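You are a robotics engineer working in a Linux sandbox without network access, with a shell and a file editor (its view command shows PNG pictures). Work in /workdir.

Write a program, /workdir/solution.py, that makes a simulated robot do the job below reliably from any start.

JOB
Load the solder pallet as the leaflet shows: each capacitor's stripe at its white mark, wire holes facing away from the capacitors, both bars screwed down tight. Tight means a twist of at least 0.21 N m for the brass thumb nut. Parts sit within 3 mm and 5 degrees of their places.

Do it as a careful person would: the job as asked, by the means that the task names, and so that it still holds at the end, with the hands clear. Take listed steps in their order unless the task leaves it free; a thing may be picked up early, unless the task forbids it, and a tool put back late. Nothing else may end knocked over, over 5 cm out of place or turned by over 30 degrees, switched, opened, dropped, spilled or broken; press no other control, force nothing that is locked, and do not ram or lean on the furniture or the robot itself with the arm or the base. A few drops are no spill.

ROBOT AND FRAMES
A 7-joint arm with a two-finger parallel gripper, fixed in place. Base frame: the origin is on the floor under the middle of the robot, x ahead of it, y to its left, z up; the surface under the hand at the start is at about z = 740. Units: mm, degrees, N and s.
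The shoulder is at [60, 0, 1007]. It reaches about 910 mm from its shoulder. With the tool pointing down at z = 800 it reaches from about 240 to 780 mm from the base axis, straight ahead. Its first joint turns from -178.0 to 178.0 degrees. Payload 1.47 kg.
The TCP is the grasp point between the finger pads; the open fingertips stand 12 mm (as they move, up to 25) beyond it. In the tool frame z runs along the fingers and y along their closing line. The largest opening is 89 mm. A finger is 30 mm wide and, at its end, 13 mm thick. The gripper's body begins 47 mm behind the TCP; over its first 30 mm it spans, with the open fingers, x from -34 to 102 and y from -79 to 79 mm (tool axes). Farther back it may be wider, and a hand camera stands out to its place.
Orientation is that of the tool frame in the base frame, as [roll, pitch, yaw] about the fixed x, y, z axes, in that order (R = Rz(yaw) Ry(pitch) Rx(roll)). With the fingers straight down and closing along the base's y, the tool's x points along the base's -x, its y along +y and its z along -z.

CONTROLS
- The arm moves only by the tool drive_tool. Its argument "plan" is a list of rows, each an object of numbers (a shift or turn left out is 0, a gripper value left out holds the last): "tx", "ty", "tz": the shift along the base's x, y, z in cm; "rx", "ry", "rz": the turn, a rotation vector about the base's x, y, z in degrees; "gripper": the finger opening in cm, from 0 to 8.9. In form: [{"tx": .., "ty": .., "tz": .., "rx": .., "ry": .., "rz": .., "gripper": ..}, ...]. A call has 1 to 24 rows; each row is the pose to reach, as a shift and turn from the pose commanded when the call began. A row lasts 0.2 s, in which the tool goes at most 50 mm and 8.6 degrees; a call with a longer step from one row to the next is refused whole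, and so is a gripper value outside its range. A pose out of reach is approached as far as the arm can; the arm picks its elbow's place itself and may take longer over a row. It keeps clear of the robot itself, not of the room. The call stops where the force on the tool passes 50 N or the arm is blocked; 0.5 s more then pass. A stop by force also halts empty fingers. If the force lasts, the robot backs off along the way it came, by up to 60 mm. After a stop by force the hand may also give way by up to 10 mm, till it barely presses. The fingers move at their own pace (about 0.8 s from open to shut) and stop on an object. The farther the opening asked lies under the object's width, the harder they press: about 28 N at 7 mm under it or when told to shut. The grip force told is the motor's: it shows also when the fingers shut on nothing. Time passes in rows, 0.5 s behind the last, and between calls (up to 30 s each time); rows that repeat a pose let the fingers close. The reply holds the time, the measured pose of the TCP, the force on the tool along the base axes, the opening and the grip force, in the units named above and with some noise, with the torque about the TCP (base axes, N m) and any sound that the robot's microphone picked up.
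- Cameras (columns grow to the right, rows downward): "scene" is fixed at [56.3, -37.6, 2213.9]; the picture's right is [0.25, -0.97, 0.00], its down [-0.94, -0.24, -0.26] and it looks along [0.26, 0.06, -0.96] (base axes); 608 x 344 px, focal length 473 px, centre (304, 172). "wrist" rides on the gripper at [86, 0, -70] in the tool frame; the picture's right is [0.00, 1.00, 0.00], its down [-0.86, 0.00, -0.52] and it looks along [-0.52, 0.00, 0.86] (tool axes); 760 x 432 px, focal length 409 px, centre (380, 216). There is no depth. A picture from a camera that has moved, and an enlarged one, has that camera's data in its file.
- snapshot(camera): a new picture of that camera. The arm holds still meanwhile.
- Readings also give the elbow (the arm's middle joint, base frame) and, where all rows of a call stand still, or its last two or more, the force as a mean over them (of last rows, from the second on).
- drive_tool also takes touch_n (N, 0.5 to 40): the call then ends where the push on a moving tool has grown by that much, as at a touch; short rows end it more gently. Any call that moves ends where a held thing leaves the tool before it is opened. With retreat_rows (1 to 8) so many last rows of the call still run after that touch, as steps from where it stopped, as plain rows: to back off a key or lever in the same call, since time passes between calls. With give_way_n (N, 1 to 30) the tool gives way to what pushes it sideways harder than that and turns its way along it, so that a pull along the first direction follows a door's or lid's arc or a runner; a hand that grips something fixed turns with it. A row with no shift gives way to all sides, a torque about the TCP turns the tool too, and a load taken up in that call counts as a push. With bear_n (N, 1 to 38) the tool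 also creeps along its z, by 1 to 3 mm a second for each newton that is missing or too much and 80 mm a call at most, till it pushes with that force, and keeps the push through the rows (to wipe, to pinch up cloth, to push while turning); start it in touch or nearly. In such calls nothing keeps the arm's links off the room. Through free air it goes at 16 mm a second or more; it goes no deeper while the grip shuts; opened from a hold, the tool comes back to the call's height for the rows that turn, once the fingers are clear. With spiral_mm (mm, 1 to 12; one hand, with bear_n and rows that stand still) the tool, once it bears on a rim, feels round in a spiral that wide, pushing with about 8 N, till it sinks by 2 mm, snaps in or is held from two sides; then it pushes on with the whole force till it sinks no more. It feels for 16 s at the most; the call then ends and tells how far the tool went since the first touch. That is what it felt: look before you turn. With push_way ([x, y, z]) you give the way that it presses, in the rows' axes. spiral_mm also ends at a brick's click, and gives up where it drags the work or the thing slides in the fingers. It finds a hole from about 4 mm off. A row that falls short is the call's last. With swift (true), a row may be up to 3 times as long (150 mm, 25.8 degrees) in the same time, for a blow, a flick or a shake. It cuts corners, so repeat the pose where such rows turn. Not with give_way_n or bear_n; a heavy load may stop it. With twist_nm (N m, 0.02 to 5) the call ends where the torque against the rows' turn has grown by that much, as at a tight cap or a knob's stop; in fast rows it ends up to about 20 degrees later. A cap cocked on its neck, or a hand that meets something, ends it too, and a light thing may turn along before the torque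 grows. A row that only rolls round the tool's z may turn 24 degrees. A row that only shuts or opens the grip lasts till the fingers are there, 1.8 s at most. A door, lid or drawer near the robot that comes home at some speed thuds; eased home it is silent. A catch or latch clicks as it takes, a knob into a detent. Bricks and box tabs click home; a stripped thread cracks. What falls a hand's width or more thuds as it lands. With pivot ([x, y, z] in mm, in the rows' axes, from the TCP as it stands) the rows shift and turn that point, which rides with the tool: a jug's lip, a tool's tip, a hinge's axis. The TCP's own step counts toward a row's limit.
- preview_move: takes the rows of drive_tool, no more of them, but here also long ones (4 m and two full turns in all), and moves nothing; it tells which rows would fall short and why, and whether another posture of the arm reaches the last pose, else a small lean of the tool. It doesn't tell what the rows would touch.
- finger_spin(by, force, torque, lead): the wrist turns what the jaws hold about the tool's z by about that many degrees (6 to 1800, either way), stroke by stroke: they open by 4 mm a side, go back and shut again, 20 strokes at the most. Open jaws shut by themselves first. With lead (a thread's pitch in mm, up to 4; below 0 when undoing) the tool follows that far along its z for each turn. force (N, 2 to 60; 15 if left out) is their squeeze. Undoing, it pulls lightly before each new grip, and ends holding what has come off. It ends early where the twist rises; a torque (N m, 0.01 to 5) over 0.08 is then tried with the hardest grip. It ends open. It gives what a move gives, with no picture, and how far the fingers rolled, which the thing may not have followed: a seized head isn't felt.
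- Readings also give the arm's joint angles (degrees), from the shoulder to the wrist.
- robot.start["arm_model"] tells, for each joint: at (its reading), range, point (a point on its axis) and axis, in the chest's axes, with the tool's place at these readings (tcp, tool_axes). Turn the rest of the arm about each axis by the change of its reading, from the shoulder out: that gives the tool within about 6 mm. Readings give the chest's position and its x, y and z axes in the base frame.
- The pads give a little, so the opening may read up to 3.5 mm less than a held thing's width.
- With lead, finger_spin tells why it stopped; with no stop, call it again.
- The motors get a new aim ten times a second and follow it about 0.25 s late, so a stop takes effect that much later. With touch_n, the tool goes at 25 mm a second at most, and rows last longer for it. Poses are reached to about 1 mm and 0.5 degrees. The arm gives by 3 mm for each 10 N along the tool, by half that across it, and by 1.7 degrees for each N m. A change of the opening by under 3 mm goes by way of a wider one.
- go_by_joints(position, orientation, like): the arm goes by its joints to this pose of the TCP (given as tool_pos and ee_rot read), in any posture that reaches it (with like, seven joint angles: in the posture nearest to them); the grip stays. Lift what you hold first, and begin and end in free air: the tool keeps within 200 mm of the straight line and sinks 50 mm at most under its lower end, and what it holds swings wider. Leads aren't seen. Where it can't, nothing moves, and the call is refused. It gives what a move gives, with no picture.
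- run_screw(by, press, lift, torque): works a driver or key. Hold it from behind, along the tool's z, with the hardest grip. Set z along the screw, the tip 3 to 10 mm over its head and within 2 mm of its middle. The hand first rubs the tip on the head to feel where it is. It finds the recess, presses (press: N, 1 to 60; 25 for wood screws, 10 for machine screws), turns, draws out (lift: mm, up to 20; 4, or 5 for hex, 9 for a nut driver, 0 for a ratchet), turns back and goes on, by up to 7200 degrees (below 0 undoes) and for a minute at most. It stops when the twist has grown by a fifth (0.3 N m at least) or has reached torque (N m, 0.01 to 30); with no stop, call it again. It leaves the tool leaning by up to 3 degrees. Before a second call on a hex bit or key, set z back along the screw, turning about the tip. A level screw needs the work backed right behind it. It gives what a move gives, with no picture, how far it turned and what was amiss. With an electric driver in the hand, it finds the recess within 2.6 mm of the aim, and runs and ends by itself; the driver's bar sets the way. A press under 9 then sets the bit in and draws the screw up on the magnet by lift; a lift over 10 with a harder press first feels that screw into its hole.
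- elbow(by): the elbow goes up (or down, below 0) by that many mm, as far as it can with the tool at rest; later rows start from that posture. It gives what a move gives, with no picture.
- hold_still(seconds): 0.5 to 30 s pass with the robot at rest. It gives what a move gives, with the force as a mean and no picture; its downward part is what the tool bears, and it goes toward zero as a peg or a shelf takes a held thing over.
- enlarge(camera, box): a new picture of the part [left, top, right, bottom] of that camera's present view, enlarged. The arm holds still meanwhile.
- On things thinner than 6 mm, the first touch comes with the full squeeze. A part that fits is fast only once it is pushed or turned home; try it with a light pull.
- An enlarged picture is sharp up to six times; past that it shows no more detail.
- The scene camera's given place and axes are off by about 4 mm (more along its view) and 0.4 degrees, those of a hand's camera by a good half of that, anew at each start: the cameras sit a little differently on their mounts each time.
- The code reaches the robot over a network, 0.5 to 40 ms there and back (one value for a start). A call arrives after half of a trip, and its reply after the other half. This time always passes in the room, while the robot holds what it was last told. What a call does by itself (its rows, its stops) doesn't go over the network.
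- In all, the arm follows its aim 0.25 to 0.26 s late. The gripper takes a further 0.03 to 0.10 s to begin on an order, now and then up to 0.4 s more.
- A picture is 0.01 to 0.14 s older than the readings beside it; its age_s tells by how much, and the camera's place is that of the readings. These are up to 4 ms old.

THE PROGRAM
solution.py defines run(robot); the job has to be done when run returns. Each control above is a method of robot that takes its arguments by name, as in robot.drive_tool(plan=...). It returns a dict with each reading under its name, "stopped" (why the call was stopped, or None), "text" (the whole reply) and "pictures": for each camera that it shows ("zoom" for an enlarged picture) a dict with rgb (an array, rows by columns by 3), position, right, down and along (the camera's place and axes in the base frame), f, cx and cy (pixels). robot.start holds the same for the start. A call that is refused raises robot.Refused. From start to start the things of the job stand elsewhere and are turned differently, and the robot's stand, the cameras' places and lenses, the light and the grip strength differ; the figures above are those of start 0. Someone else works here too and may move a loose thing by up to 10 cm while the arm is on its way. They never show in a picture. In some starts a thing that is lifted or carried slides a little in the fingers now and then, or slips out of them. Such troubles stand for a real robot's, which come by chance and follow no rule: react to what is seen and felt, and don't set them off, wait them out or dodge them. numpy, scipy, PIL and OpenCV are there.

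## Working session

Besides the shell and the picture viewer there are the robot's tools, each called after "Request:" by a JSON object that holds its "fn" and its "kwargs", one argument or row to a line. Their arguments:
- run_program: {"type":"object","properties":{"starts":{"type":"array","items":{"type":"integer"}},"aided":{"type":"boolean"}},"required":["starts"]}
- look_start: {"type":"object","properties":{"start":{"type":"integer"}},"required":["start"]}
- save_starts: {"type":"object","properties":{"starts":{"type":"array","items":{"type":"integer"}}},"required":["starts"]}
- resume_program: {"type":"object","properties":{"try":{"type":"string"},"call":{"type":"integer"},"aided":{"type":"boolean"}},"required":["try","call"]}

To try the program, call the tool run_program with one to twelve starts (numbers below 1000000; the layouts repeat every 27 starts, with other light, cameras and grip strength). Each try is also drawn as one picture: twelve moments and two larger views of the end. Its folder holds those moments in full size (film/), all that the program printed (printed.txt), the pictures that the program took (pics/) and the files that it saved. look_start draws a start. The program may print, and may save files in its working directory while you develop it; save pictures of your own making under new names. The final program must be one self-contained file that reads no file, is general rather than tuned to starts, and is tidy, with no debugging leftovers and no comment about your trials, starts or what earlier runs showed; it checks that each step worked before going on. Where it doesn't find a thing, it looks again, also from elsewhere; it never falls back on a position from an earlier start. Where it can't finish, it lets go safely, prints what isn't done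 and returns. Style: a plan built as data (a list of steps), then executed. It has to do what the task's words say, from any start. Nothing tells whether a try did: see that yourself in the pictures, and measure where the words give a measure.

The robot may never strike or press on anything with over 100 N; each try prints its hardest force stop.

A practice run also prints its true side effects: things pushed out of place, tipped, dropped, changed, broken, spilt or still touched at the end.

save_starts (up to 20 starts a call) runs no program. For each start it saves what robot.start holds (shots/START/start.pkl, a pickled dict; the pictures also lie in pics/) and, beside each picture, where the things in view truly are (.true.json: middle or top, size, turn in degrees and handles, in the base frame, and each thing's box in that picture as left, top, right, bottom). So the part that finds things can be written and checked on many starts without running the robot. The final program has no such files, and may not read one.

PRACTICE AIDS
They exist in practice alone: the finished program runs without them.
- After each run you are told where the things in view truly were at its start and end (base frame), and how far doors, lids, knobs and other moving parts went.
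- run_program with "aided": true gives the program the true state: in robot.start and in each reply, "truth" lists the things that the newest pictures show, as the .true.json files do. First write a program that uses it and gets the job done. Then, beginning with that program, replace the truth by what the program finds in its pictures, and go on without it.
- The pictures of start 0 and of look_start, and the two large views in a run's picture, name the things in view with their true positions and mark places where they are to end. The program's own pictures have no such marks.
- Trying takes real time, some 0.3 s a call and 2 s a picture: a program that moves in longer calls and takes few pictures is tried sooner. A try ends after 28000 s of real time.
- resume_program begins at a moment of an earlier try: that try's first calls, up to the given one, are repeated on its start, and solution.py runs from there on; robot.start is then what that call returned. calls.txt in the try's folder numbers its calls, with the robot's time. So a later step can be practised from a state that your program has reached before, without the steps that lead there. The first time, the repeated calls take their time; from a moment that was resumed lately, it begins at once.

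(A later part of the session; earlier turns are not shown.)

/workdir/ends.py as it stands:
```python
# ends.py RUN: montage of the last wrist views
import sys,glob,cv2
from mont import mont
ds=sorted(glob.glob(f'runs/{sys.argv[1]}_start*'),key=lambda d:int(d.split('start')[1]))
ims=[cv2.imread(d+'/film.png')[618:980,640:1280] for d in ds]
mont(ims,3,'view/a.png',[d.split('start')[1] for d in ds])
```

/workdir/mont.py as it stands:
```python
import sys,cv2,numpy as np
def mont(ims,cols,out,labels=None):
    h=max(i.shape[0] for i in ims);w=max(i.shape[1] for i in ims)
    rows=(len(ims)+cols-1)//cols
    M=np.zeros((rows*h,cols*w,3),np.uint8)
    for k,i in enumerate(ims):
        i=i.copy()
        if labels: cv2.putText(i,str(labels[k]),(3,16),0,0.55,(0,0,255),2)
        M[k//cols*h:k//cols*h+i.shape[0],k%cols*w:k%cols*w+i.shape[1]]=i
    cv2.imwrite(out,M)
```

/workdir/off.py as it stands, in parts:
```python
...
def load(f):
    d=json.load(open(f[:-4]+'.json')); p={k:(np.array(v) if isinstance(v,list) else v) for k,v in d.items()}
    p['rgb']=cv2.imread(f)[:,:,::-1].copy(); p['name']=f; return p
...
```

```bash
cd /workdir && python ends.py 029 && grep -n -i "study\|INLAND\|CARRIER" runs/029_start192/log.txt | cut -c1-200 | head -60
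```

```text
78:  study black relay 0.07 (489.7 46.3 780.6 | 162.1 lean 0.0) free 0.09 (490.2 58.8 775.7 | -0.4 lean 53.8)
111:  study black relay 0.08 (580.2 264.9 755.8 | -101.6 lean 90.0) free 0.11 (580.9 263.4 753.2 | 103.0 lean 87.6)
129:  study black relay 0.11 (583.8 257.6 781.6 | 91.6 lean 0.0) free 0.13 (585.3 257.5 781.5 | 89.8 lean 2.8)
153:  study black relay 0.08 (584.6 8.8 755.8 | -5.7 lean 90.0) free 0.18 (591.9 8.9 734.2 | -179.4 lean 12.5)
170:  study black relay 0.07 (618.7 -0.6 755.8 | 54.1 lean 90.0) free 0.13 (593.6 0.0 737.3 | -179.2 lean 13.3)
187:  study black relay 0.08 (584.7 8.9 755.8 | 8.2 lean 90.0) free 0.15 (608.1 10.9 743.7 | -69.7 lean 60.4)
212:  study black relay 0.08 (555.2 225.5 740.0 | 1.2 lean 0.0) free 0.11 (556.1 218.8 736.5 | -179.5 lean 29.7)
229:  study black relay 0.06 (592.6 199.4 751.0 | -0.0 lean 0.0) free 0.08 (590.9 202.1 747.1 | 0.3 lean 20.8)
246:  study black relay 0.08 (532.4 232.3 755.8 | 27.5 lean 90.0) free 0.14 (506.1 243.4 756.5 | 90.1 lean 9.7)
282:  study black relay 0.04 (380.3 33.9 780.6 | 0.7 lean 0.0) free 0.07 (376.9 19.4 800.9 | 77.6 lean 112.6)
300:  study black relay 0.04 (373.8 34.1 780.6 | -179.2 lean 0.0) free 0.08 (368.5 43.7 756.3 | 179.9 lean 47.2)
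325:  study black relay 0.07 (545.9 -402.1 764.8 | -178.3 lean 90.0) free 0.08 (545.4 -401.7 764.9 | -177.3 lean 89.2)
344:  study black relay 0.05 (551.8 -397.4 764.8 | 101.7 lean 90.0) free 0.07 (549.3 -398.9 762.1 | -78.3 lean 70.1)
361:  study black relay 0.04 (548.2 -196.2 764.8 | 70.7 lean 90.0) free 0.08 (554.8 -204.6 774.5 | -179.3 lean 93.0)
411:  study black relay 0.04 (446.7 -73.2 751.0 | 90.3 lean 0.0) free 0.04 (445.0 -73.0 749.4 | 90.1 lean 1.4)
432:  study capacitor 0.28 (524.6 260.2 750.9 | -1.3 lean 90.0) free 0.62 (524.6 246.2 749.5 | -15.4 lean 62.1)
454:  carrier 0.71 [-0.01  0.32] 0.13
457:  CARRIER 0.71 [-0.01  0.32] 0.13
486:  INLAND (374.1 -221.2 783.0 | -102.2 lean 0.1) (422.2 -221.2 783.0 | -102.2 lean 0.1)
493:  carrier 0.70 [-0.09  0.02] -0.08
496:  CARRIER 0.70 [-0.09  0.02] -0.08
530:  carrier 0.76 [-0.49 -0.25] -0.04
556:  INLAND (366.6 -438.5 783.3 | -93.3 lean 0.1) (423.6 -413.3 783.3 | -93.3 lean 0.1)
562:  carrier 0.75 [0.21 0.13] 0.08
599:  carrier 0.82 [0.44 0.04] 0.03
659:  carrier 0.85 [0.24 0.02] -0.03
685:  INLAND (325.9 473.6 783.0 | -3.2 lean 0.0) (422.5 473.5 783.0 | -3.2 lean 0.0)
691:  carrier 0.81 [ 0.41 -0.69] -0.07
727:  carrier 0.84 [0.17 0.09] 0.04
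765:  carrier 0.78 [-0.45 -0.14] 0.00
802:  carrier 0.78 [-0.32 -0.22] -0.12
833:  carrier 0.82 [-0.11  0.04] -0.05
893:  carrier 0.84 [ 0.09 -0.14] -0.09
931:  carrier 0.83 [-0.53  0.24] 0.18
960:  INLAND (324.1 302.4 780.6 | 34.1 lean 0.1) (422.3 302.3 780.6 | 34.1 lean 0.1)
966:  carrier 0.81 [ 0.26 -0.02] 0.16
1002:  carrier 0.87 [ 0.35 -0.41] 0.02
1063:  carrier 0.83 [-0.03  0.08] -0.11
1078:  carrier 0.82 [ 0.02 -0.1 ] 0.03
1173:  carrier 0.76 [ 0.15 -0.08] -0.08
1207:  carrier 0.74 [-0.02 -0.15] 0.01
1210:  CARRIER 0.74 [-0.02 -0.15] 0.01
1242:  carrier 0.75 [0.46 0.4 ] 0.04
1264:  carrier 0.71 [-0.28 -0.01] 0.01
1267:  CARRIER 0.71 [-0.28 -0.01] 0.01
1290:  carrier 0.76 [-0.3  -0.39] -0.01
1321:  carrier 0.74 [ 0.02 -0.26] -0.01
1324:  CARRIER 0.74 [ 0.02 -0.26] -0.01
```

View /workdir/view/a.png

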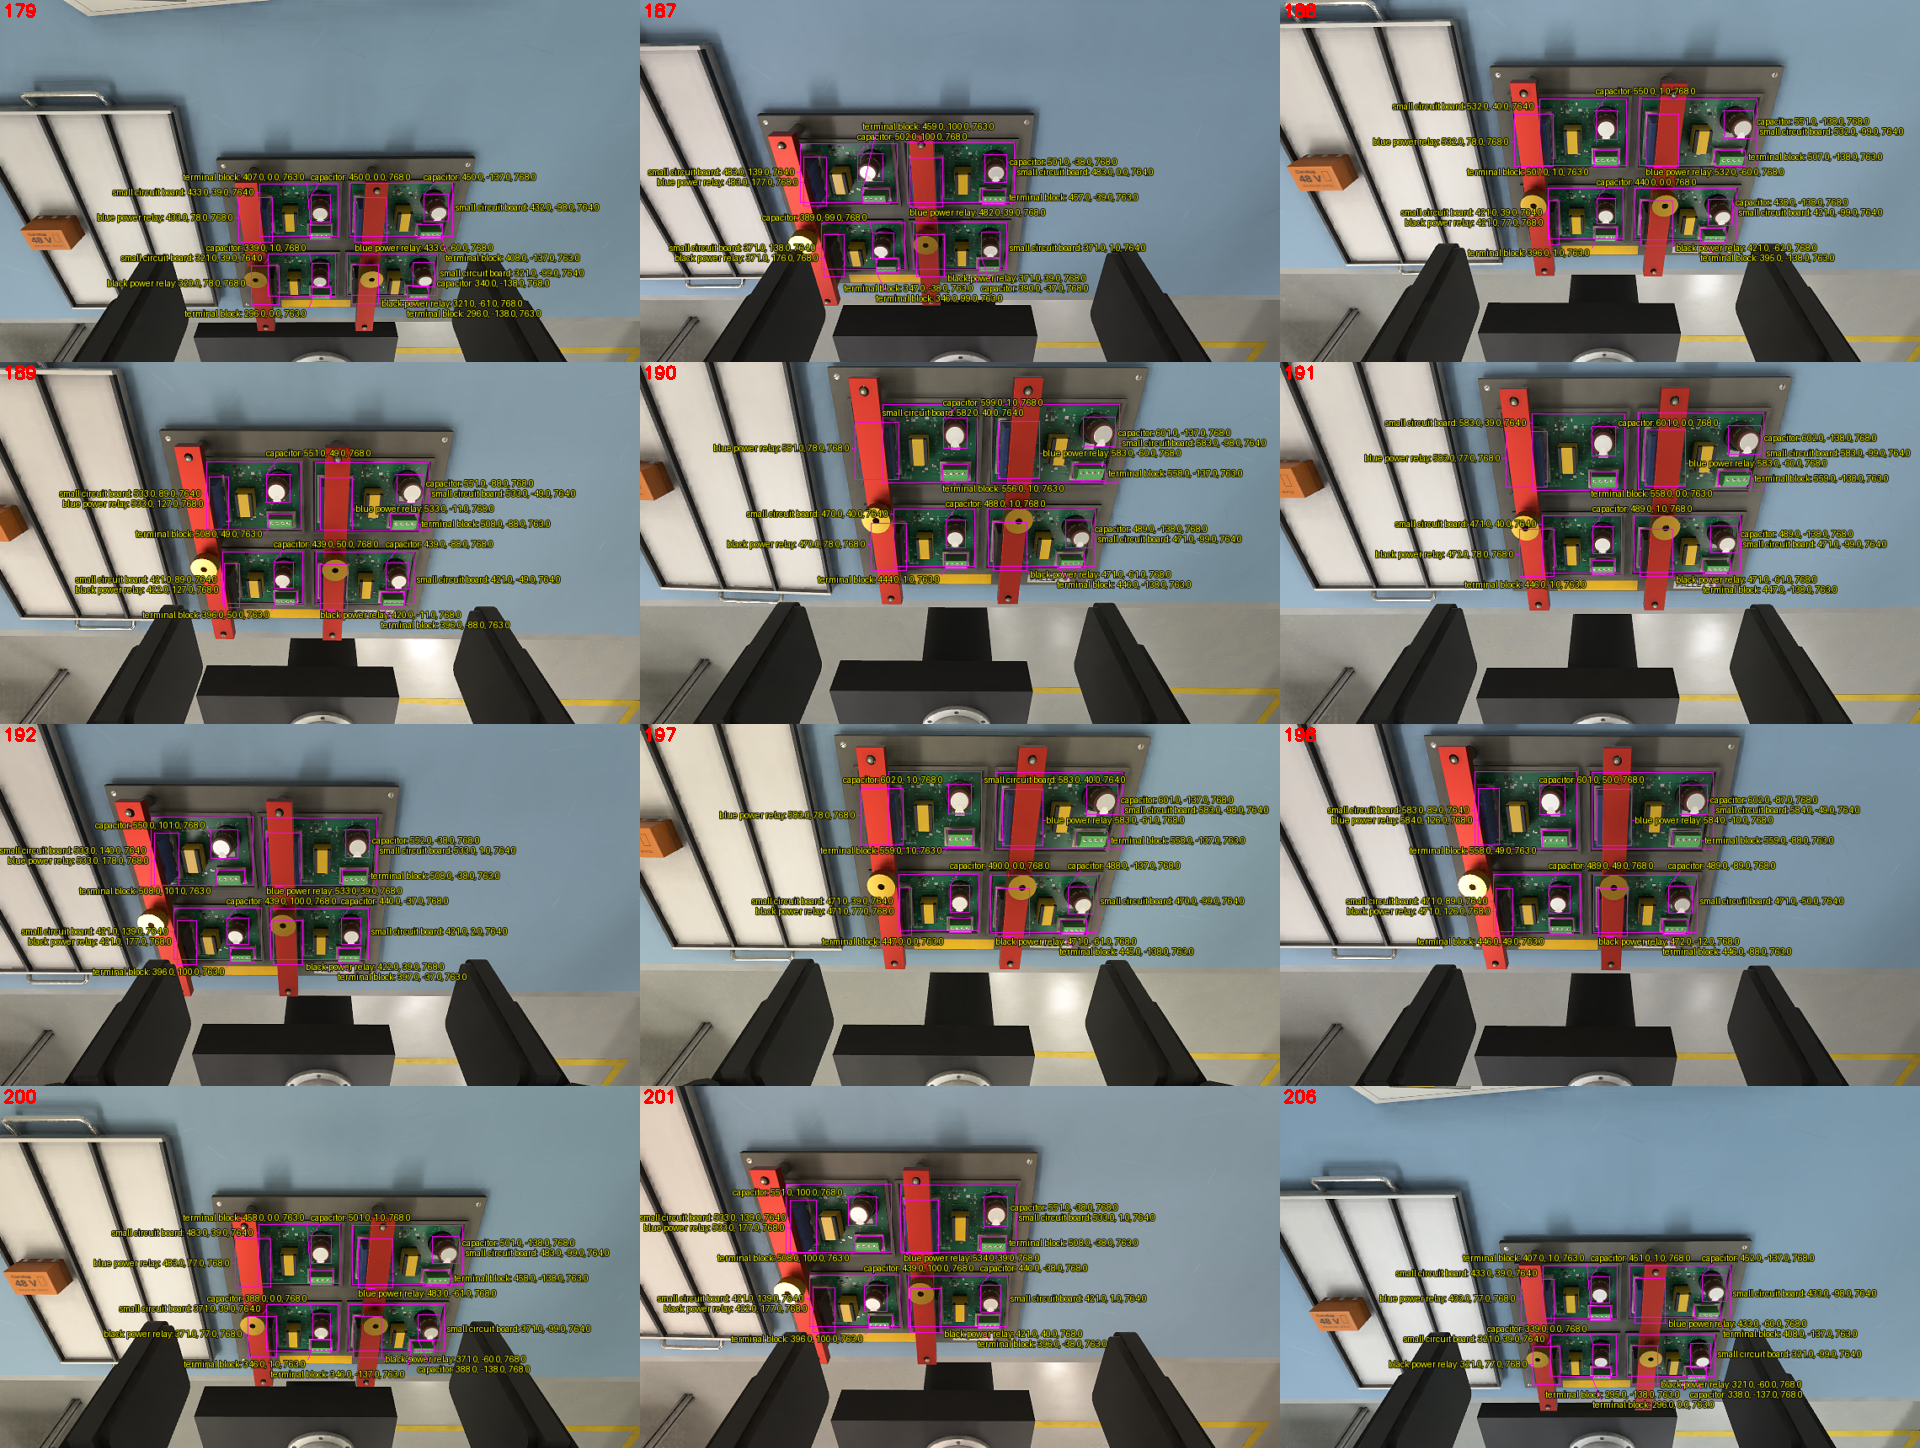

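```bash
cd /workdir && sed -n 1,130p runs/029_start192/log.txt | cut -c1-200
```

```text
STEP find the pallet cpu 0.66
   #1 5.40 drive_tool 24  (389.2 29.1 1102.6 | 23.9 lean 27.3) gap 88.70 F [0.5, 0.4, 1.2] q [ -4 -52   8 145   6  60 -22]   
   #2 7.10 drive_tool 6  (403.6 -1.1 1116.3 | -0.2 lean 31.1) gap 88.70 F [0.0, 0.1, -0.3] q [-11 -52   7 144  10  56  -8]   
   #3 None snapshot 0  (403.6 -1.1 1116.3 | -0.2 lean 31.1) gap 88.70 F None q [0]   
pallet (480.2 70.2 740.0 | -89.9 lean 0.0) 0.70 [92.58 87.38 76.07]
STEP find the parts cpu 3.51
   #4 14.30 drive_tool 19  (527.7 -311.9 1055.9 | -89.6 lean 31.3) gap 88.70 F [-0.4, -1.1, -0.2] q [-45   6  22 103 -35  63  81]   
   #5 None snapshot 0  (527.7 -311.9 1055.9 | -89.6 lean 31.3) gap 88.70 F None q [0]   
   #6 16.90 drive_tool 10  (530.5 -105.3 1057.4 | -90.1 lean 31.3) gap 88.70 F [0.2, 0.4, 0.2] q [-31  -1  32 108 -32  76 100]   
   #7 None snapshot 0  (530.5 -105.3 1057.4 | -90.1 lean 31.3) gap 88.70 F None q [0]   
   #8 17.80 elbow 0 {'by': 300} (530.5 -105.3 1057.3 | -90.1 lean 31.3) gap 88.70 F [0.1, -0.3, 0.4] q [-31  -1  32 108 -32  76 100]   
   #9 20.40 drive_tool 10  (531.6 109.1 1055.9 | -90.1 lean 31.2) gap 88.70 F [0.7, 0.6, 0.3] q [-15  14  49  92 -36  97 126]   
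   #10 None snapshot 0  (531.6 109.1 1055.9 | -90.1 lean 31.2) gap 88.70 F None q [0]   
   #11 21.30 elbow 0 {'by': 300} (531.6 109.0 1055.9 | -90.1 lean 31.1) gap 88.70 F [-0.4, 0.3, 1.2] q [-15  14  49  92 -36  97 126]   
   #12 26.60 drive_tool 24  (529.0 43.9 1056.2 | 60.7 lean 21.6) gap 88.70 F [-0.2, 0.2, -0.6] q [-38  -2  32 106  23  79 -73]   
   #13 28.60 drive_tool 7  (529.1 33.1 1058.0 | 90.2 lean 30.8) gap 88.70 F [-0.1, -0.3, 0.6] q [ -39    0   29  106   30   82 -107]   
   #14 None snapshot 0  (529.1 33.1 1058.0 | 90.2 lean 30.8) gap 88.70 F None q [0]   
   #15 31.10 drive_tool 10  (531.0 242.4 1054.3 | 89.9 lean 31.4) gap 88.70 F [-0.4, 0.3, 0.6] q [-24   2  40 107  32  66 -86]   
   #16 None snapshot 0  (531.0 242.4 1054.3 | 89.9 lean 31.4) gap 88.70 F None q [0]   
   #17 32.00 elbow 0 {'by': 300} (531.0 242.4 1054.4 | 89.9 lean 31.4) gap 88.70 F [0.6, -0.6, -0.1] q [-24   2  40 107  32  66 -86]   
   #18 34.60 drive_tool 10  (530.0 452.6 1060.0 | 89.8 lean 31.3) gap 88.70 F [0.2, 0.5, -0.1] q [  3  24  43  86   8  55 -53]   
   #19 None snapshot 0  (530.0 452.6 1060.0 | 89.8 lean 31.3) gap 88.70 F None q [0]   
   #20 35.70 elbow 0 {'by': 300} (530.0 452.5 1060.1 | 89.7 lean 31.3) gap 88.70 F [0.2, -0.5, 0.2] q [ 13  22  30  86  16  56 -58]   
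   #21 39.00 drive_tool 14  (406.9 163.0 872.0 | 129.2 lean 0.2) gap 88.70 F [0.9, -0.2, 0.0] q [   1   -9   24  143    5   45 -108]   
   #22 None snapshot 0  (406.9 163.0 872.0 | 129.2 lean 0.2) gap 88.70 F None q [0]   
   #23 42.80 drive_tool 16  (555.9 165.6 873.9 | 51.0 lean 0.2) gap 88.70 F [0.9, -0.1, 0.6] q [  2  17  18 112  -6  52 -28]   
   #24 None snapshot 0  (555.9 165.6 873.9 | 51.0 lean 0.2) gap 88.70 F None q [0]   
   #25 47.20 drive_tool 19  (554.2 -23.9 873.1 | -50.6 lean 0.0) gap 88.70 F [0.0, -0.4, 0.3] q [ -2  11   0 120   0  49  48]   
   #26 None snapshot 0  (554.2 -23.9 873.1 | -50.6 lean 0.0) gap 88.70 F None q [0]   
   #27 51.00 drive_tool 16  (404.7 -23.4 874.2 | -129.1 lean 0.2) gap 88.70 F [-0.5, -0.2, -0.1] q [ -4 -16   0 150   0  46 125]   
   #28 None snapshot 0  (404.7 -23.4 874.2 | -129.1 lean 0.2) gap 88.70 F None q [0]   
mount [ 0.38 -1.09 -0.46] [0.84 2.16 0.82] [-0.04 -0.02  0.1 ] (477.1 70.2 740.0 | -90.1 lean 0.0) [0.21 0.26 0.19 0.44 0.49 0.23 0.22 0.12]
fixture True 0.65 (512.7 365.2 740.0 | -90.1 lean 0.0)
fixture False 0.56 (752.3 25.2 740.0 | -90.3 lean 0.0)
  blob board [ 547. -393.] 0.84 (541.3 -365.6 740.0 | -87.5 lean 0.0)
  blob board [ 383. -465.] 0.79 (366.4 -435.8 740.0 | -93.0 lean 0.0)
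  blob board [ 388. -192.] 0.80 (376.0 -218.7 740.0 | -102.0 lean 0.0)
  blob board [ 524. -146.] 0.83 (537.7 -167.1 740.0 | -90.7 lean 0.0)
  blob bar [ 689. -119.] 0.73 (685.2 -228.3 740.0 | 175.9 lean 0.0)
  blob bar [ 622. -130.] 0.58 (628.5 -240.0 740.0 | 2.2 lean 0.0)
  blob orange relay [512. 434.] 0.87 (512.4 434.4 752.0 | 0.2 lean 0.0)
  blob blue relay [419. 427.] 0.59 (414.5 426.4 752.0 | 94.8 lean 0.0)
  blob blue relay [737. 319.] 0.76 (734.1 331.0 740.0 | 39.8 lean 0.0)
  blob thumb nut [687.   8.] 0.67 (689.4 6.9 740.0 | 0.0 lean 0.0)
  blob thumb nut [646. -66.] 0.67 (648.1 -65.4 740.0 | 0.0 lean 0.0)
  blob terminal block [646. 188.] 0.71 (648.9 187.0 740.0 | 23.9 lean 0.0)
  blob terminal block [329. 300.] 0.47 (324.8 302.4 740.0 | 35.0 lean 0.0)
  blob terminal block [633. 509.] 0.71 (633.5 509.1 740.0 | 151.3 lean 0.0)
  blob terminal block [469. 510.] 0.76 (465.1 510.6 740.0 | 24.9 lean 0.0)
  blob black relay [533. 544.] 0.81 (534.4 532.3 740.0 | 20.3 lean 0.0)
  blob black relay [292.  60.] 0.32 (277.7 60.8 740.0 | 87.5 lean 0.0)
  blob black relay [293.  64.] 0.34 (268.3 63.3 764.8 | 89.0 lean 90.0)
  blob black relay [293.  17.] 0.37 (273.9 12.4 740.0 | 107.6 lean 0.0)
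  blob black relay [495. 248.] 0.21 (514.4 228.9 740.0 | 1.7 lean 0.0)
  blob black relay [381.  26.] 0.17 (368.4 40.0 775.8 | 95.3 lean 90.0)
  blob black relay [551. 248.] 0.25 (546.2 228.7 740.0 | 178.8 lean 0.0)
  blob black relay [487.  22.] 0.29 (498.8 38.8 766.8 | 30.9 lean 90.0)
  blob black relay [380. 163.] 0.13 (375.9 179.7 780.6 | 172.0 lean 0.0)
  blob capacitor [524. 241.] 0.39 (525.7 256.7 751.0 | -12.3 lean 90.0)
  blob capacitor [484. 366.] 0.54 (481.9 361.5 752.0 | 0.0 lean 0.0)
  blob capacitor [415. 274.] 0.54 (408.6 275.0 752.0 | 0.0 lean 0.0)
  blob capacitor [598. 272.] 0.55 (603.9 269.6 752.0 | -0.0 lean 0.0)
  blob capacitor [535. 440.] 0.12 (537.5 439.3 752.0 | -0.0 lean 0.0)
  blob capacitor [521. 403.] 0.18 (516.7 426.6 762.9 | 2.4 lean 90.0)
  blob capacitor [520. 403.] 0.13 (536.2 398.2 752.0 | -0.0 lean 0.0)
  blob capacitor [508. 468.] 0.13 (492.7 466.7 752.0 | -0.0 lean 0.0)
  blob capacitor [532. 430.] 0.14 (536.7 426.7 752.0 | 0.0 lean 0.0)
FOUND [('board', [0.84, 0.79, 0.8, 0.83]), ('bar', [0.73, 0.58]), ('orange relay', [0.87]), ('blue relay', [0.59, 0.76]), ('thumb nut', [0.67, 0.67]), ('terminal block', [0.71, 0.47, 0.71, 0.76]), ('b
   #29 82.70 drive_tool 8  (478.7 27.7 859.7 | -115.0 lean 0.1) gap 59.60 F [-0.3, 0.2, 0.5] q [  0   0   4 136   0  44 119]   
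   #30 None enlarge 0  (478.7 27.7 859.7 | -115.0 lean 0.1) gap 59.60 F None q [0]   
  examine black relay 0.09 (480.0 45.0 780.6 | -0.3 lean 0.0) free -0.00 (480.1 45.1 780.4 | -0.4 lean 1.2) rival 0.07
   #31 89.00 drive_tool 24  (474.7 37.2 859.2 | 45.9 lean 0.1) gap 88.60 F [-0.3, 0.2, -0.2] q [  2  -1   3 137   0  44 -41]   
   #32 93.20 drive_tool 18  (472.6 43.9 859.1 | 155.1 lean 0.4) gap 88.60 F [0.7, 0.2, -0.5] q [   3   -1    3  138    0   44 -148]   
   #33 None enlarge 0  (472.6 43.9 859.1 | 155.1 lean 0.4) gap 88.60 F None q [0]   
   #34 98.60 drive_tool 24  (493.9 33.1 859.6 | -9.9 lean 0.3) gap 88.60 F [-0.2, -0.3, 0.4] q [  4   2   1 133   0  44  15]   
   #35 100.10 drive_tool 5  (495.2 31.8 859.0 | -24.6 lean 0.4) gap 88.60 F [-1.1, 0.2, -0.9] q [  4   3   1 133   0  44  29]   
   #36 None enlarge 0  (495.2 31.8 859.0 | -24.6 lean 0.4) gap 88.60 F None q [0]   
  study black relay 0.07 (489.7 46.3 780.6 | 162.1 lean 0.0) free 0.09 (490.2 58.8 775.7 | -0.4 lean 53.8)
  seek black relay 2 [727.15  70.2  740.  ]
   #37 114.90 drive_tool 11  (693.3 100.2 966.6 | -53.9 lean 31.2) gap 88.60 F [-0.6, -0.3, 0.3] q [ 20  26  -3  88 -33  59  87]   
   #38 None snapshot 0  (693.3 100.2 966.6 | -53.9 lean 31.2) gap 88.60 F None q [0]   
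   #39 120.10 drive_tool 23  (703.2 34.6 965.7 | 65.5 lean 31.1) gap 88.60 F [-0.1, -0.1, 0.4] q [-34  31  36  89  14  54 -76]   
   #40 None snapshot 0  (703.2 34.6 965.7 | 65.5 lean 31.1) gap 88.60 F None q [0]   
  follow True 0.77 [0.44 0.11] 0.06
  blob black relay [562. 246.] 0.22 (583.6 244.6 755.8 | 102.1 lean 90.0)
  blob black relay [625. 247.] 0.19 (646.5 262.0 740.0 | 74.2 lean 0.0)
  blob black relay [607. 163.] 0.19 (599.3 180.6 751.0 | -179.9 lean 0.0)
  blob black relay [494. 157.] 0.15 (480.5 153.8 751.0 | 174.0 lean 0.0)
  blob black relay [605.  27.] 0.19 (599.5 20.2 751.0 | 1.4 lean 0.0)
  blob black relay [536. 205.] 0.19 (530.6 213.2 751.0 | 85.8 lean 0.0)
  blob black relay [605.  31.] 0.17 (597.8 47.9 751.0 | 176.0 lean 0.0)
  blob black relay [577. -49.] 0.13 (598.7 -40.7 751.0 | 0.1 lean 0.0)
  blob black relay [562. 246.] 0.22 (583.6 244.6 755.8 | 102.1 lean 90.0)
  blob black relay [625. 247.] 0.19 (646.5 262.0 740.0 | 74.2 lean 0.0)
  blob black relay [607. 163.] 0.19 (599.3 180.6 751.0 | -179.9 lean 0.0)
  blob black relay [494. 157.] 0.15 (480.5 153.8 751.0 | 174.0 lean 0.0)
  blob black relay [605.  27.] 0.19 (599.5 20.2 751.0 | 1.4 lean 0.0)
  blob black relay [536. 205.] 0.19 (530.6 213.2 751.0 | 85.8 lean 0.0)
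  blob black relay [577. -49.] 0.13 (598.7 -40.7 751.0 | 0.1 lean 0.0)
  blob black relay [498. -47.] 0.10 (484.5 -20.5 766.8 | 22.7 lean 90.0)
   #41 138.60 elbow 0 {'by': 300} (703.4 34.1 965.1 | 65.5 lean 31.1) gap 88.60 F [0.1, -0.2, 0.4] q [-24  28  23  88  22  56 -81]   
   #42 141.90 drive_tool 12  (590.6 269.1 846.0 | 56.5 lean 0.1) gap 60.00 F [0.5, -1.2, 0.2] q [ 15  32  14  95  -9  54 -24]   
   #43 None enlarge 0  (590.6 269.1 846.0 | 56.5 lean 0.1) gap 60.00 F None q [0]   
  examine black relay 0.26 (581.9 265.1 755.8 | -48.3 lean 90.0) free 0.05 (582.3 265.4 756.0 | 89.2 lean 88.5) rival 0.25
   #44 146.80 drive_tool 17  (572.5 268.2 850.3 | 146.3 lean 0.1) gap 88.80 F [-0.3, -0.4, 0.2] q [   1   31   31   99  -19   55 -106]   
   #45 None enlarge 0  (572.5 268.2 850.3 | 146.3 lean 0.1) gap 88.80 F None q [0]   
   #46 147.90 elbow 0 {'by': 300} (572.6 268.3 850.4 | 146.3 lean 0.0) gap 88.80 F [0.1, -0.3, -0.1] q [  14   29   16   99  -10   53 -112]   
   #47 153.30 drive_tool 24  (592.2 253.3 848.8 | -18.6 lean 0.4) gap 88.80 F [0.3, -0.3, -0.2] q [ 34  30 -11  96   7  54  39]   
   #48 154.80 drive_tool 5  (593.0 251.6 848.0 | -33.4 lean 0.3) gap 88.80 F [0.8, -0.4, 0.8] q [ 36  30 -13  96   9  54  53]   
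   #49 None enlarge 0  (593.0 251.6 848.0 | -33.4 lean 0.3) gap 88.80 F None q [0]   
  study black relay 0.08 (580.2 264.9 755.8 | -101.6 lean 90.0) free 0.11 (580.9 263.4 753.2 | 103.0 lean 87.6)
  blob black relay [562. 246.] 0.22 (583.6 244.6 755.8 | 102.1 lean 90.0)
  blob black relay [625. 247.] 0.19 (646.5 262.0 740.0 | 74.2 lean 0.0)
  blob black relay [607. 163.] 0.19 (599.3 180.6 751.0 | -179.9 lean 0.0)
  blob black relay [494. 157.] 0.15 (480.5 153.8 751.0 | 174.0 lean 0.0)
  blob black relay [605.  27.] 0.19 (599.5 20.2 751.0 | 1.4 lean 0.0)
  blob black relay [536. 205.] 0.19 (530.6 213.2 751.0 | 85.8 lean 0.0)
  blob black relay [577. -49.] 0.13 (598.7 -40.7 751.0 | 0.1 lean 0.0)
  blob black relay [498. -47.] 0.10 (484.5 -20.5 766.8 | 22.7 lean 90.0)
   #50 181.60 drive_tool 6  (594.3 252.5 848.4 | -33.9 lean 0.4) gap 60.10 F [0.2, -1.0, 0.2] q [ 37  31 -14  96   8  54  54]   
   #51 None enlarge 0  (594.3 252.5 848.4 | -33.9 lean 0.4) gap 60.10 F None q [0]   
  examine black relay 0.15 (578.4 263.0 769.6 | -90.1 lean 0.0) free 0.07 (578.7 262.9 769.3 | -90.0 lean 3.2) rival 0.12
   #52 186.70 drive_tool 17  (577.1 248.4 849.2 | -123.5 lean 0.4) gap 89.20 F [0.0, -0.2, 0.7] q [ 52  30 -30 101  19  54 137]   
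   #53 None enlarge 0  (577.1 248.4 849.2 | -123.5 lean 0.4) gap 89.20 F None q [0]   
   #54 187.70 elbow 0 {'by': 300} (577.1 248.5 849.4 | -123.4 lean 0.4) gap 89.20 F [-0.8, -0.1, -0.1] q [ 42  28 -19 101  12  53 142]   
   #55 193.10 drive_tool 24  (589.7 269.2 847.4 | 41.3 lean 0.2) gap 89.20 F [0.2, -0.5, -0.1] q [ 18  31  10  95  -6  54 -10]   
   #56 194.60 drive_tool 5  (591.0 270.7 847.6 | 56.0 lean 0.3) gap 89.20 F [-1.2, 0.3, -0.2] q [ 16  32  13  95  -8  54 -24]   
   #57 None enlarge 0  (591.0 270.7 847.6 | 56.0 lean 0.3) gap 89.20 F None q [0]   
  study black relay 0.11 (583.8 257.6 781.6 | 91.6 lean 0.0) free 0.13 (585.3 257.5 781.5 | 89.8 lean 2.8)
  seek black relay 2 [ 680.    0. 1007.]
```

```bash
cd /workdir && cat src/42_scout.py
```

```text
# ---------------------------------------------------------------- finding things

PLAIN_STRIPE = 0.2  # of its contrast
FIRST_LOOKS = ((440, 0, 0), (480, 150, 90), (480, -150, -90), (480, -400, -90), (600, 0, 0), (480, 400, 90))
LOOKOUTS = [SHOULDER + carry(turn("z", angle), (radius, 0, 0))
            for radius, angles in ((300, (-75, -25, 25, 75)), (620, (-60, -30, 0, 30, 60))) for angle in angles]


class Scout(Pilot):
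    """Finds and measures things with the wrist camera."""

    def find_pallet(self):
        for x, y, heading in FIRST_LOOKS:
            picture = self.view((x, y, TABLE_Z), 480, heading, True)
            picture.grey = np.percentile(picture.rgb.mean(2), 35) * np.array([1.07, 1.02, 0.91])
            for yaws in (range(-99, -80, 3), range(0, 360, 4)):
                _, pose = self.scene.find_fixture(PALLET, [picture], yaws)
                if pose is not None:
                    spots, colours = picture.spots_of(PALLET, pose)
                    grey = picture.colours_at(picture.project(spots[colours == "grey"]))
                    picture.grey = np.median(grey, 0) if len(grey) else picture.grey
                    log("pallet", brief(pose), score_of(PALLET, pose, [picture]), picture.grey)  # debug
                    if score_of(PALLET, pose, [picture]) > SURE:
                        self.eye.grey = picture.grey
                        self.scene.add_fixture(PALLET, pose)
                        return
        raise Defeat("the pallet is nowhere to be seen")

    def overview(self):
        """Pictures from straight above, along the whole width of the workplace."""
        pallet, side = self.scene.fixtures[PALLET], np.sign(self.arm.tool[1, 3]) or 1
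        return [self.view(pallet[:3, 3] + [50, side * y, 0], 420, side * heading, True)
                for y, heading in ((420, 90), (210, 90), (0, 90), (0, -90), (-210, -90), (-420, -90))]

    def calibrate_eye(self, pictures):
        """Measures the camera's mount on the pallet, from these pictures and four close ones."""
        pallet = self.scene.fixtures[PALLET]
        pockets = [carry(pallet, (x, y, PLATE)) for x, y in POCKETS]
        pockets.sort(key=lambda point: bearing(point - pallet[:3, 3]), reverse=bool(self.arm.tool[1, 3] > pallet[1, 3]))
        pictures = pictures + [self.view(point, 225, bearing(point - pallet[:3, 3])) for point in pockets]
        self.eye.align(pictures)
        pictures = [self.eye.corrected(picture) for picture in pictures]
        showing = [picture for picture in pictures if len(picture.edges_of(PALLET, pallet)[0]) > 250]
        mount, pallet, misses = calibrate(PALLET, pallet, showing)
        log("mount", self.eye.offset, mount[:3, 3], turn_between(np.eye(4), mount), brief(pallet), np.array(misses))  # debug
        if np.median(misses) > 1:
            raise Defeat("the pictures of the pallet disagree")
        self.eye.mount = mount
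        self.scene.add_fixture(PALLET, pallet)

    def find_furniture(self, pictures):
        for shape, yaws in product((TRAY, LEAFLET), (range(-102, -77, 6), range(0, 360, 6))):
            if shape not in self.scene.fixtures:
                score, pose = self.scene.find_fixture(shape, pictures, yaws)
                log("fixture", shape is TRAY, score, brief(pose) if pose is not None else "")  # debug
                if score > 0.35:
                    self.scene.add_fixture(shape, pose)

    def survey(self):
        """Finds the tray, the leaflet and the parts."""
        pictures = self.overview()
        self.calibrate_eye(pictures)
        pictures, pallet = [self.eye.corrected(picture) for picture in pictures], self.scene.fixtures[PALLET][:3, 3]
        self.find_furniture(pictures)
        if len(self.scene.fixtures) < 3:
            pictures += [self.view(pallet + [170, y, 0], 480, 0, True) for y in (150, -150)]
            self.find_furniture(pictures)
        self.scene.update(pictures)
        log("FOUND", [(kind.name, [round(thing.score, 2) for thing in self.scene.of_kind(kind)]) for kind in KINDS])  # debug
        for kind in KINDS:
            self.seek(kind, kind.count * (kind is not SPARE_RELAYS), pallet + [250, 0, 0])

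    def look_around(self, point):
        """Brings the scene up to date round a point, from two sides; gives the pictures."""
        point = at_radius(np.array([*point[:2], TABLE_Z]), np.clip(radius_of(point), 300, 660))
        pictures = []
        for sign in (-1, 1):
            headings = bearing(outward(point)) + sign * np.array([60, 90, 120, 30])
            tools = [self.eye.pose_to_see(point, 330, heading, True) for heading in headings]
            pictures.append(self.look_from(min(tools, key=strain)))
        for shape in (PALLET, TRAY):
            if shape in self.scene.fixtures:
                self.scene.follow(shape, pictures)
        self.scene.update(pictures)
        return pictures

    def seek(self, kind, count, near):
        """Looks further and further from a point, till so many parts of a kind are accounted for."""
        for point in [near, *sorted(LOOKOUTS, key=lambda point: norm((point - near)[:2]))]:
            if self.makes_sure(count, kind):
                return
            log("  seek", kind.name, count, point)  # debug
            with suppress(Trouble):
                pictures = self.look_around(point)
                for _ in range(2):
                    if not self.makes_sure(count, kind):
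                        self.scene.detect(kind, pictures, FAINT)

    def makes_sure(self, count, kind):
        """Examines doubtful parts of a kind till so many are known for sure; tells whether they are."""
        for thing in sorted(self.scene.of_kind(kind), key=lambda thing: -thing.score):
            if not thing.sure and self.scene.known(kind) < count:
                with suppress(Trouble):
                    self.hover_over(thing)
                    self.examine(thing)
        return self.scene.known(kind) >= count

    def hover_over(self, thing, *tools):
        """Goes to where a part can be seen well: to one of the tool poses, if that is in reach."""
        for tool in (*tools, *self.eye.viewpoints(thing.middle, 190)):
            if in_reach(tool, 5):
                self.travel(tool, 60, keep_clear=True)
                return
        raise Trouble(f"the {thing.kind.name} is out of reach")

    def examine(self, thing):
        """Measures a part under the hand; if it is not as expected, from more sides."""
        kind, shape, scene = thing.kind, thing.kind.shape, self.scene
        pictures = [self.eye.look_closely(carry(thing.pose, shape.vertices), 14)]
        (score, pose), *rivals = scene.confirm(thing, pictures)
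        others = scene.bodies(thing.middle, thing)
        free = refine(shape, pose, pictures, (2, 2, 2, 5, 5, 3), reach=1.5, others=others)
        gain = score_of(shape, free, pictures, others) - score
        log("  examine", kind.name, score, brief(pose), "free", gain, brief(free), "rival", best_of(rivals)[0])  # debug
        askew = gain > 0.05 and (norm(turn_between(pose, free)) > 3 or abs(free[2, 3] - pose[2, 3]) > 2.5)
        ambiguous = best_of(rivals)[0] > 0.92 * score or (lean_of(pose) > 3 and not thing.studied)
        present = (colour_agreement(shape, pose, pictures, others) > 0.15
                   or edge_agreement(shape, pose, pictures, others) > FIRM)
        if present and (score < SURE or askew or ambiguous):
            pictures = self.from_three_sides(thing, pictures)
            score, pose = scene.study(thing, pictures)
        least = AMID_CLUTTER if is_over(PALLET, scene.fixtures[PALLET], carry(pose, shape.middle)) else LIKELY
        if score < (FAINT if edge_agreement(shape, pose, pictures, others) > 0.68 else least):
            scene.things.remove(thing)
            scene.mirages.append((kind, thing.middle))
            raise Trouble(f"the {kind.name} is not where it was seen")
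        if kind is CAPACITORS and lean_of(pose) < 3:
            if stripe_in(pictures[0], pose)[0] < PLAIN_STRIPE:
                pictures = self.from_three_sides(thing, pictures)
            contrast, pose = best_of(stripe_in(picture, pose) for picture in pictures)
            log("  stripe", contrast, brief(pose))  # debug
            if contrast < PLAIN_STRIPE / 2:
                raise Trouble("the capacitor's stripe is not to be seen")
        elif not kind.period and lean_of(pose) >= 3:
            pose = pose @ turn("z", bearing(pose[2, :2]) - 90)
        thing.pose, thing.score = pose, score

    def from_three_sides(self, thing, pictures):
        """Adds close pictures of a part from other sides to these."""
        for tool in self.eye.viewpoints(thing.middle, 190):
            sight = unit((tool @ self.eye.on_tool)[:3, 3] - thing.middle)
            if len(pictures) < 3 and all(sight @ unit(picture.eye - thing.middle) < 0.8 for picture in pictures):
                self.travel(tool, 89, keep_clear=True)
                pictures = pictures + [self.eye.look_closely(carry(thing.pose, thing.kind.shape.vertices), 28)]
        return pictures
```

```bash
cd /workdir && sed -n 130,452p runs/029_start192/log.txt | grep -v "^   #" | grep -v "blob" | cut -c1-200; python - <<'E'
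import json,glob
for f in glob.glob('/workdir/shots/3/pics/*scene*.true.json')+glob.glob('/workdir/shots/3/*scene*.true.json'):
    d=json.load(open(f))
    for t in (d if isinstance(d,list) else d.get('things',d)):
        print(t)
E
```

```text
  seek black relay 2 [ 680.    0. 1007.]
  follow True 0.73 [0.4  0.01] 0.08
  FOLLOW 0.73 (array([0.39753423, 0.00683997]), np.float64(0.08151461690628577))
  examine black relay 0.18 (585.7 6.5 755.8 | -13.2 lean 90.0) free 0.04 (585.4 6.6 757.2 | 16.5 lean 93.1) rival 0.16
  study black relay 0.08 (584.6 8.8 755.8 | -5.7 lean 90.0) free 0.18 (591.9 8.9 734.2 | -179.4 lean 12.5)
  examine black relay 0.18 (589.1 -0.5 755.8 | 176.0 lean 90.0) free 0.01 (588.9 -0.4 755.1 | 112.4 lean 89.5) rival 0.16
  study black relay 0.07 (618.7 -0.6 755.8 | 54.1 lean 90.0) free 0.13 (593.6 0.0 737.3 | -179.2 lean 13.3)
  examine black relay 0.19 (585.9 6.4 755.8 | -16.1 lean 90.0) free 0.03 (585.0 6.5 757.0 | 3.2 lean 94.8) rival 0.17
  study black relay 0.08 (584.7 8.9 755.8 | 8.2 lean 90.0) free 0.15 (608.1 10.9 743.7 | -69.7 lean 60.4)
  seek black relay 2 [ 596.94  310.   1007.  ]
  follow True 0.77 [0.02 0.76] -0.00
  follow False 0.81 [ 0.46 -0.06] 0.04
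  examine black relay 0.16 (581.3 207.3 751.0 | 90.1 lean 0.0) free 0.00 (581.3 207.4 751.3 | 90.1 lean 0.3) rival 0.14
  study black relay 0.08 (555.2 225.5 740.0 | 1.2 lean 0.0) free 0.11 (556.1 218.8 736.5 | -179.5 lean 29.7)
  examine black relay 0.10 (585.9 199.6 751.0 | 90.1 lean 0.0) free 0.00 (585.7 200.2 750.9 | 90.0 lean 1.5) rival 0.05
  study black relay 0.06 (592.6 199.4 751.0 | -0.0 lean 0.0) free 0.08 (590.9 202.1 747.1 | 0.3 lean 20.8)
  examine black relay 0.09 (524.8 245.9 780.6 | 179.2 lean 0.0) free 0.00 (524.9 245.2 779.6 | 179.2 lean 0.7) rival 0.09
  study black relay 0.08 (532.4 232.3 755.8 | 27.5 lean 90.0) free 0.14 (506.1 243.4 756.5 | 90.1 lean 9.7)
  seek black relay 2 [ 331.89  126.79 1007.  ]
  follow True 0.73 [-0.41 -0.19] 0.04
  FOLLOW 0.73 (array([-0.40657409, -0.18927079]), np.float64(0.03732266826271115))
  follow False 0.87 [-2.03  0.03] 0.02
  examine black relay 0.14 (349.9 28.8 766.8 | 5.6 lean 90.0) free 0.02 (349.6 28.9 767.3 | 151.2 lean 91.3) rival 0.12
  study black relay 0.04 (380.3 33.9 780.6 | 0.7 lean 0.0) free 0.07 (376.9 19.4 800.9 | 77.6 lean 112.6)
  examine black relay 0.07 (362.6 31.1 751.0 | -0.2 lean 0.0) free -0.01 (362.8 31.6 750.1 | 0.3 lean 1.3) rival 0.06
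  study black relay 0.04 (373.8 34.1 780.6 | -179.2 lean 0.0) free 0.08 (368.5 43.7 756.3 | 179.9 lean 47.2)
  seek black relay 2 [ 596.94 -310.   1007.  ]
  follow True 0.83 [ 0.5  -0.97] 0.08
  examine black relay 0.12 (582.7 -391.2 764.8 | -84.2 lean 90.0) free 0.01 (582.5 -391.3 764.7 | -84.9 lean 91.6) rival 0.10
  study black relay 0.07 (545.9 -402.1 764.8 | -178.3 lean 90.0) free 0.08 (545.4 -401.7 764.9 | -177.3 lean 89.2)
  examine black relay 0.05 (555.4 -382.5 764.8 | 16.0 lean 90.0) free -0.00 (555.4 -382.5 764.7 | 16.0 lean 90.7) rival 0.05
  study black relay 0.05 (551.8 -397.4 764.8 | 101.7 lean 90.0) free 0.07 (549.3 -398.9 762.1 | -78.3 lean 70.1)
  examine black relay 0.09 (544.2 -206.5 764.8 | 59.2 lean 90.0) free 0.01 (544.3 -206.8 763.8 | 59.6 lean 90.2) rival 0.08
  study black relay 0.04 (548.2 -196.2 764.8 | 70.7 lean 90.0) free 0.08 (554.8 -204.6 774.5 | -179.3 lean 93.0)
  seek black relay 2 [ 331.89 -126.79 1007.  ]
  follow True 0.73 [-0.1  -0.33] 0.07
  FOLLOW 0.73 (array([-0.1014491 , -0.33442451]), np.float64(0.06720176400590391))
  examine black relay 0.04 (447.7 -72.5 751.0 | 90.1 lean 0.0) free -0.01 (448.4 -72.9 750.6 | 90.6 lean 2.1) rival 0.03
  examine black relay 0.04 (447.5 -57.6 766.8 | -154.3 lean 90.0) free -0.01 (447.6 -57.2 767.2 | 156.9 lean 88.8) rival 0.04
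  study black relay 0.04 (446.7 -73.2 751.0 | 90.3 lean 0.0) free 0.04 (445.0 -73.0 749.4 | 90.1 lean 1.4)
  seek black relay 2 [ 370.    536.94 1007.  ]
  follow False 0.87 [-0.51  0.1 ] 0.02
  examine capacitor 0.27 (524.7 247.9 751.0 | -5.6 lean 90.0) free 0.06 (524.6 247.1 750.9 | -6.4 lean 86.5) rival 0.26
  study capacitor 0.28 (524.6 260.2 750.9 | -1.3 lean 90.0) free 0.62 (524.6 246.2 749.5 | -15.4 lean 62.1)
STEP put a board on the far left pocket cpu 460.33
  move 0.17 26.20 (537.7 -170.1 776.1 | -90.7 lean 0.0) -> (533.1 136.0 787.1 | -90.1 lean 0.0)
  examine board 0.81 (537.6 -167.1 740.0 | -90.7 lean 0.0) free 0.01 (537.6 -166.9 739.5 | -90.7 lean 0.1) rival 0.00
  sits the far left pocket [   4.51 -306.15  -11.  ] [-0.    0.   -0.65]
  move 0.00 26.20 (537.6 -170.1 776.1 | -90.7 lean 0.0) -> (533.1 136.0 787.1 | -90.1 lean 0.0)
  in hand 0.74 [ 0.12  0.04 -0.24] [-0.    0.    0.02]
  hold 0.77 0.80 0.27 [-0.17 -0.01  0.37] [ 0.   -0.18  0.  ] was [ 1.   -0.01  0.   -3.63 -0.01 -1.   -0.    0.12  0.    0.   -1.   36.06]
{'name': 'small circuit board', 'centre': [366.0, -437.0, 753.0], 'size': [120.0, 80.0, 26.0], 'yaw': -93.0, 'tilt': 0, 'foot_top_z': [740.0, 766.0], 'box': [397, 100, 440, 135]}
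{'name': 'small circuit board', 'centre': [376.0, -219.0, 753.0], 'size': [120.0, 80.0, 26.0], 'yaw': -102.0, 'tilt': 0, 'foot_top_z': [740.0, 766.0], 'box': [339, 129, 381, 161]}
{'name': 'small circuit board', 'centre': [541.0, -366.0, 753.0], 'size': [120.0, 80.0, 26.0], 'yaw': -88.0, 'tilt': 0, 'foot_top_z': [740.0, 766.0], 'box': [359, 65, 395, 101]}
{'name': 'small circuit board', 'centre': [538.0, -168.0, 753.0], 'size': [120.0, 80.0, 26.0], 'yaw': -91.0, 'tilt': 0, 'foot_top_z': [740.0, 766.0]}
{'name': 'blue power relay', 'centre': [414.0, 426.0, 767.0], 'size': [32.0, 50.0, 30.0], 'yaw': -85.0, 'tilt': 0, 'foot_top_z': [752.0, 782.0], 'box': [166, 216, 184, 235]}
{'name': 'blue power relay', 'centre': [734.0, 331.0, 755.0], 'size': [32.0, 50.0, 30.0], 'yaw': -140.0, 'tilt': 0, 'foot_top_z': [740.0, 770.0], 'box': [152, 117, 170, 136]}
{'name': 'black power relay', 'centre': [326.0, 473.0, 755.0], 'size': [32.0, 50.0, 30.0], 'yaw': 177.0, 'tilt': 0, 'foot_top_z': [740.0, 770.0], 'box': [164, 250, 185, 266]}
{'name': 'black power relay', 'centre': [534.0, 532.0, 755.0], 'size': [32.0, 50.0, 30.0], 'yaw': 20.0, 'tilt': 0, 'foot_top_z': [740.0, 770.0], 'box': [119, 199, 141, 218]}
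{'name': 'capacitor', 'centre': [604.0, 270.0, 767.0], 'size': [22.0, 22.0, 30.0], 'yaw': -26.0, 'tilt': 0, 'foot_top_z': [752.0, 782.0], 'box': [190, 147, 198, 155]}
{'name': 'capacitor', 'centre': [522.0, 233.0, 756.0], 'size': [22.0, 22.0, 30.0], 'yaw': -68.0, 'tilt': 62, 'foot_top_z': [737.0, 775.0], 'box': [211, 164, 222, 173]}
{'name': 'capacitor', 'centre': [481.0, 361.0, 767.0], 'size': [22.0, 22.0, 30.0], 'yaw': -30.0, 'tilt': 0, 'foot_top_z': [752.0, 782.0], 'box': [180, 193, 189, 201]}
{'name': 'capacitor', 'centre': [408.0, 275.0, 767.0], 'size': [22.0, 22.0, 30.0], 'yaw': -89.0, 'tilt': 0, 'foot_top_z': [752.0, 782.0], 'box': [215, 201, 224, 209]}
{'name': 'terminal block', 'centre': [649.0, 187.0, 750.0], 'size': [26.0, 14.0, 20.0], 'yaw': 23.0, 'tilt': 0, 'foot_top_z': [740.0, 760.0], 'box': [207, 125, 217, 133]}
{'name': 'terminal block', 'centre': [465.0, 510.0, 750.0], 'size': [26.0, 14.0, 20.0], 'yaw': 24.0, 'tilt': 0, 'foot_top_z': [740.0, 760.0], 'box': [140, 220, 151, 229]}
{'name': 'terminal block', 'centre': [634.0, 509.0, 750.0], 'size': [26.0, 14.0, 20.0], 'yaw': 152.0, 'tilt': 0, 'foot_top_z': [740.0, 760.0], 'box': [122, 174, 128, 183]}
{'name': 'terminal block', 'centre': [324.0, 302.0, 750.0], 'size': [26.0, 14.0, 20.0], 'yaw': 35.0, 'tilt': 0, 'foot_top_z': [740.0, 760.0], 'box': [219, 229, 229, 237]}
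```

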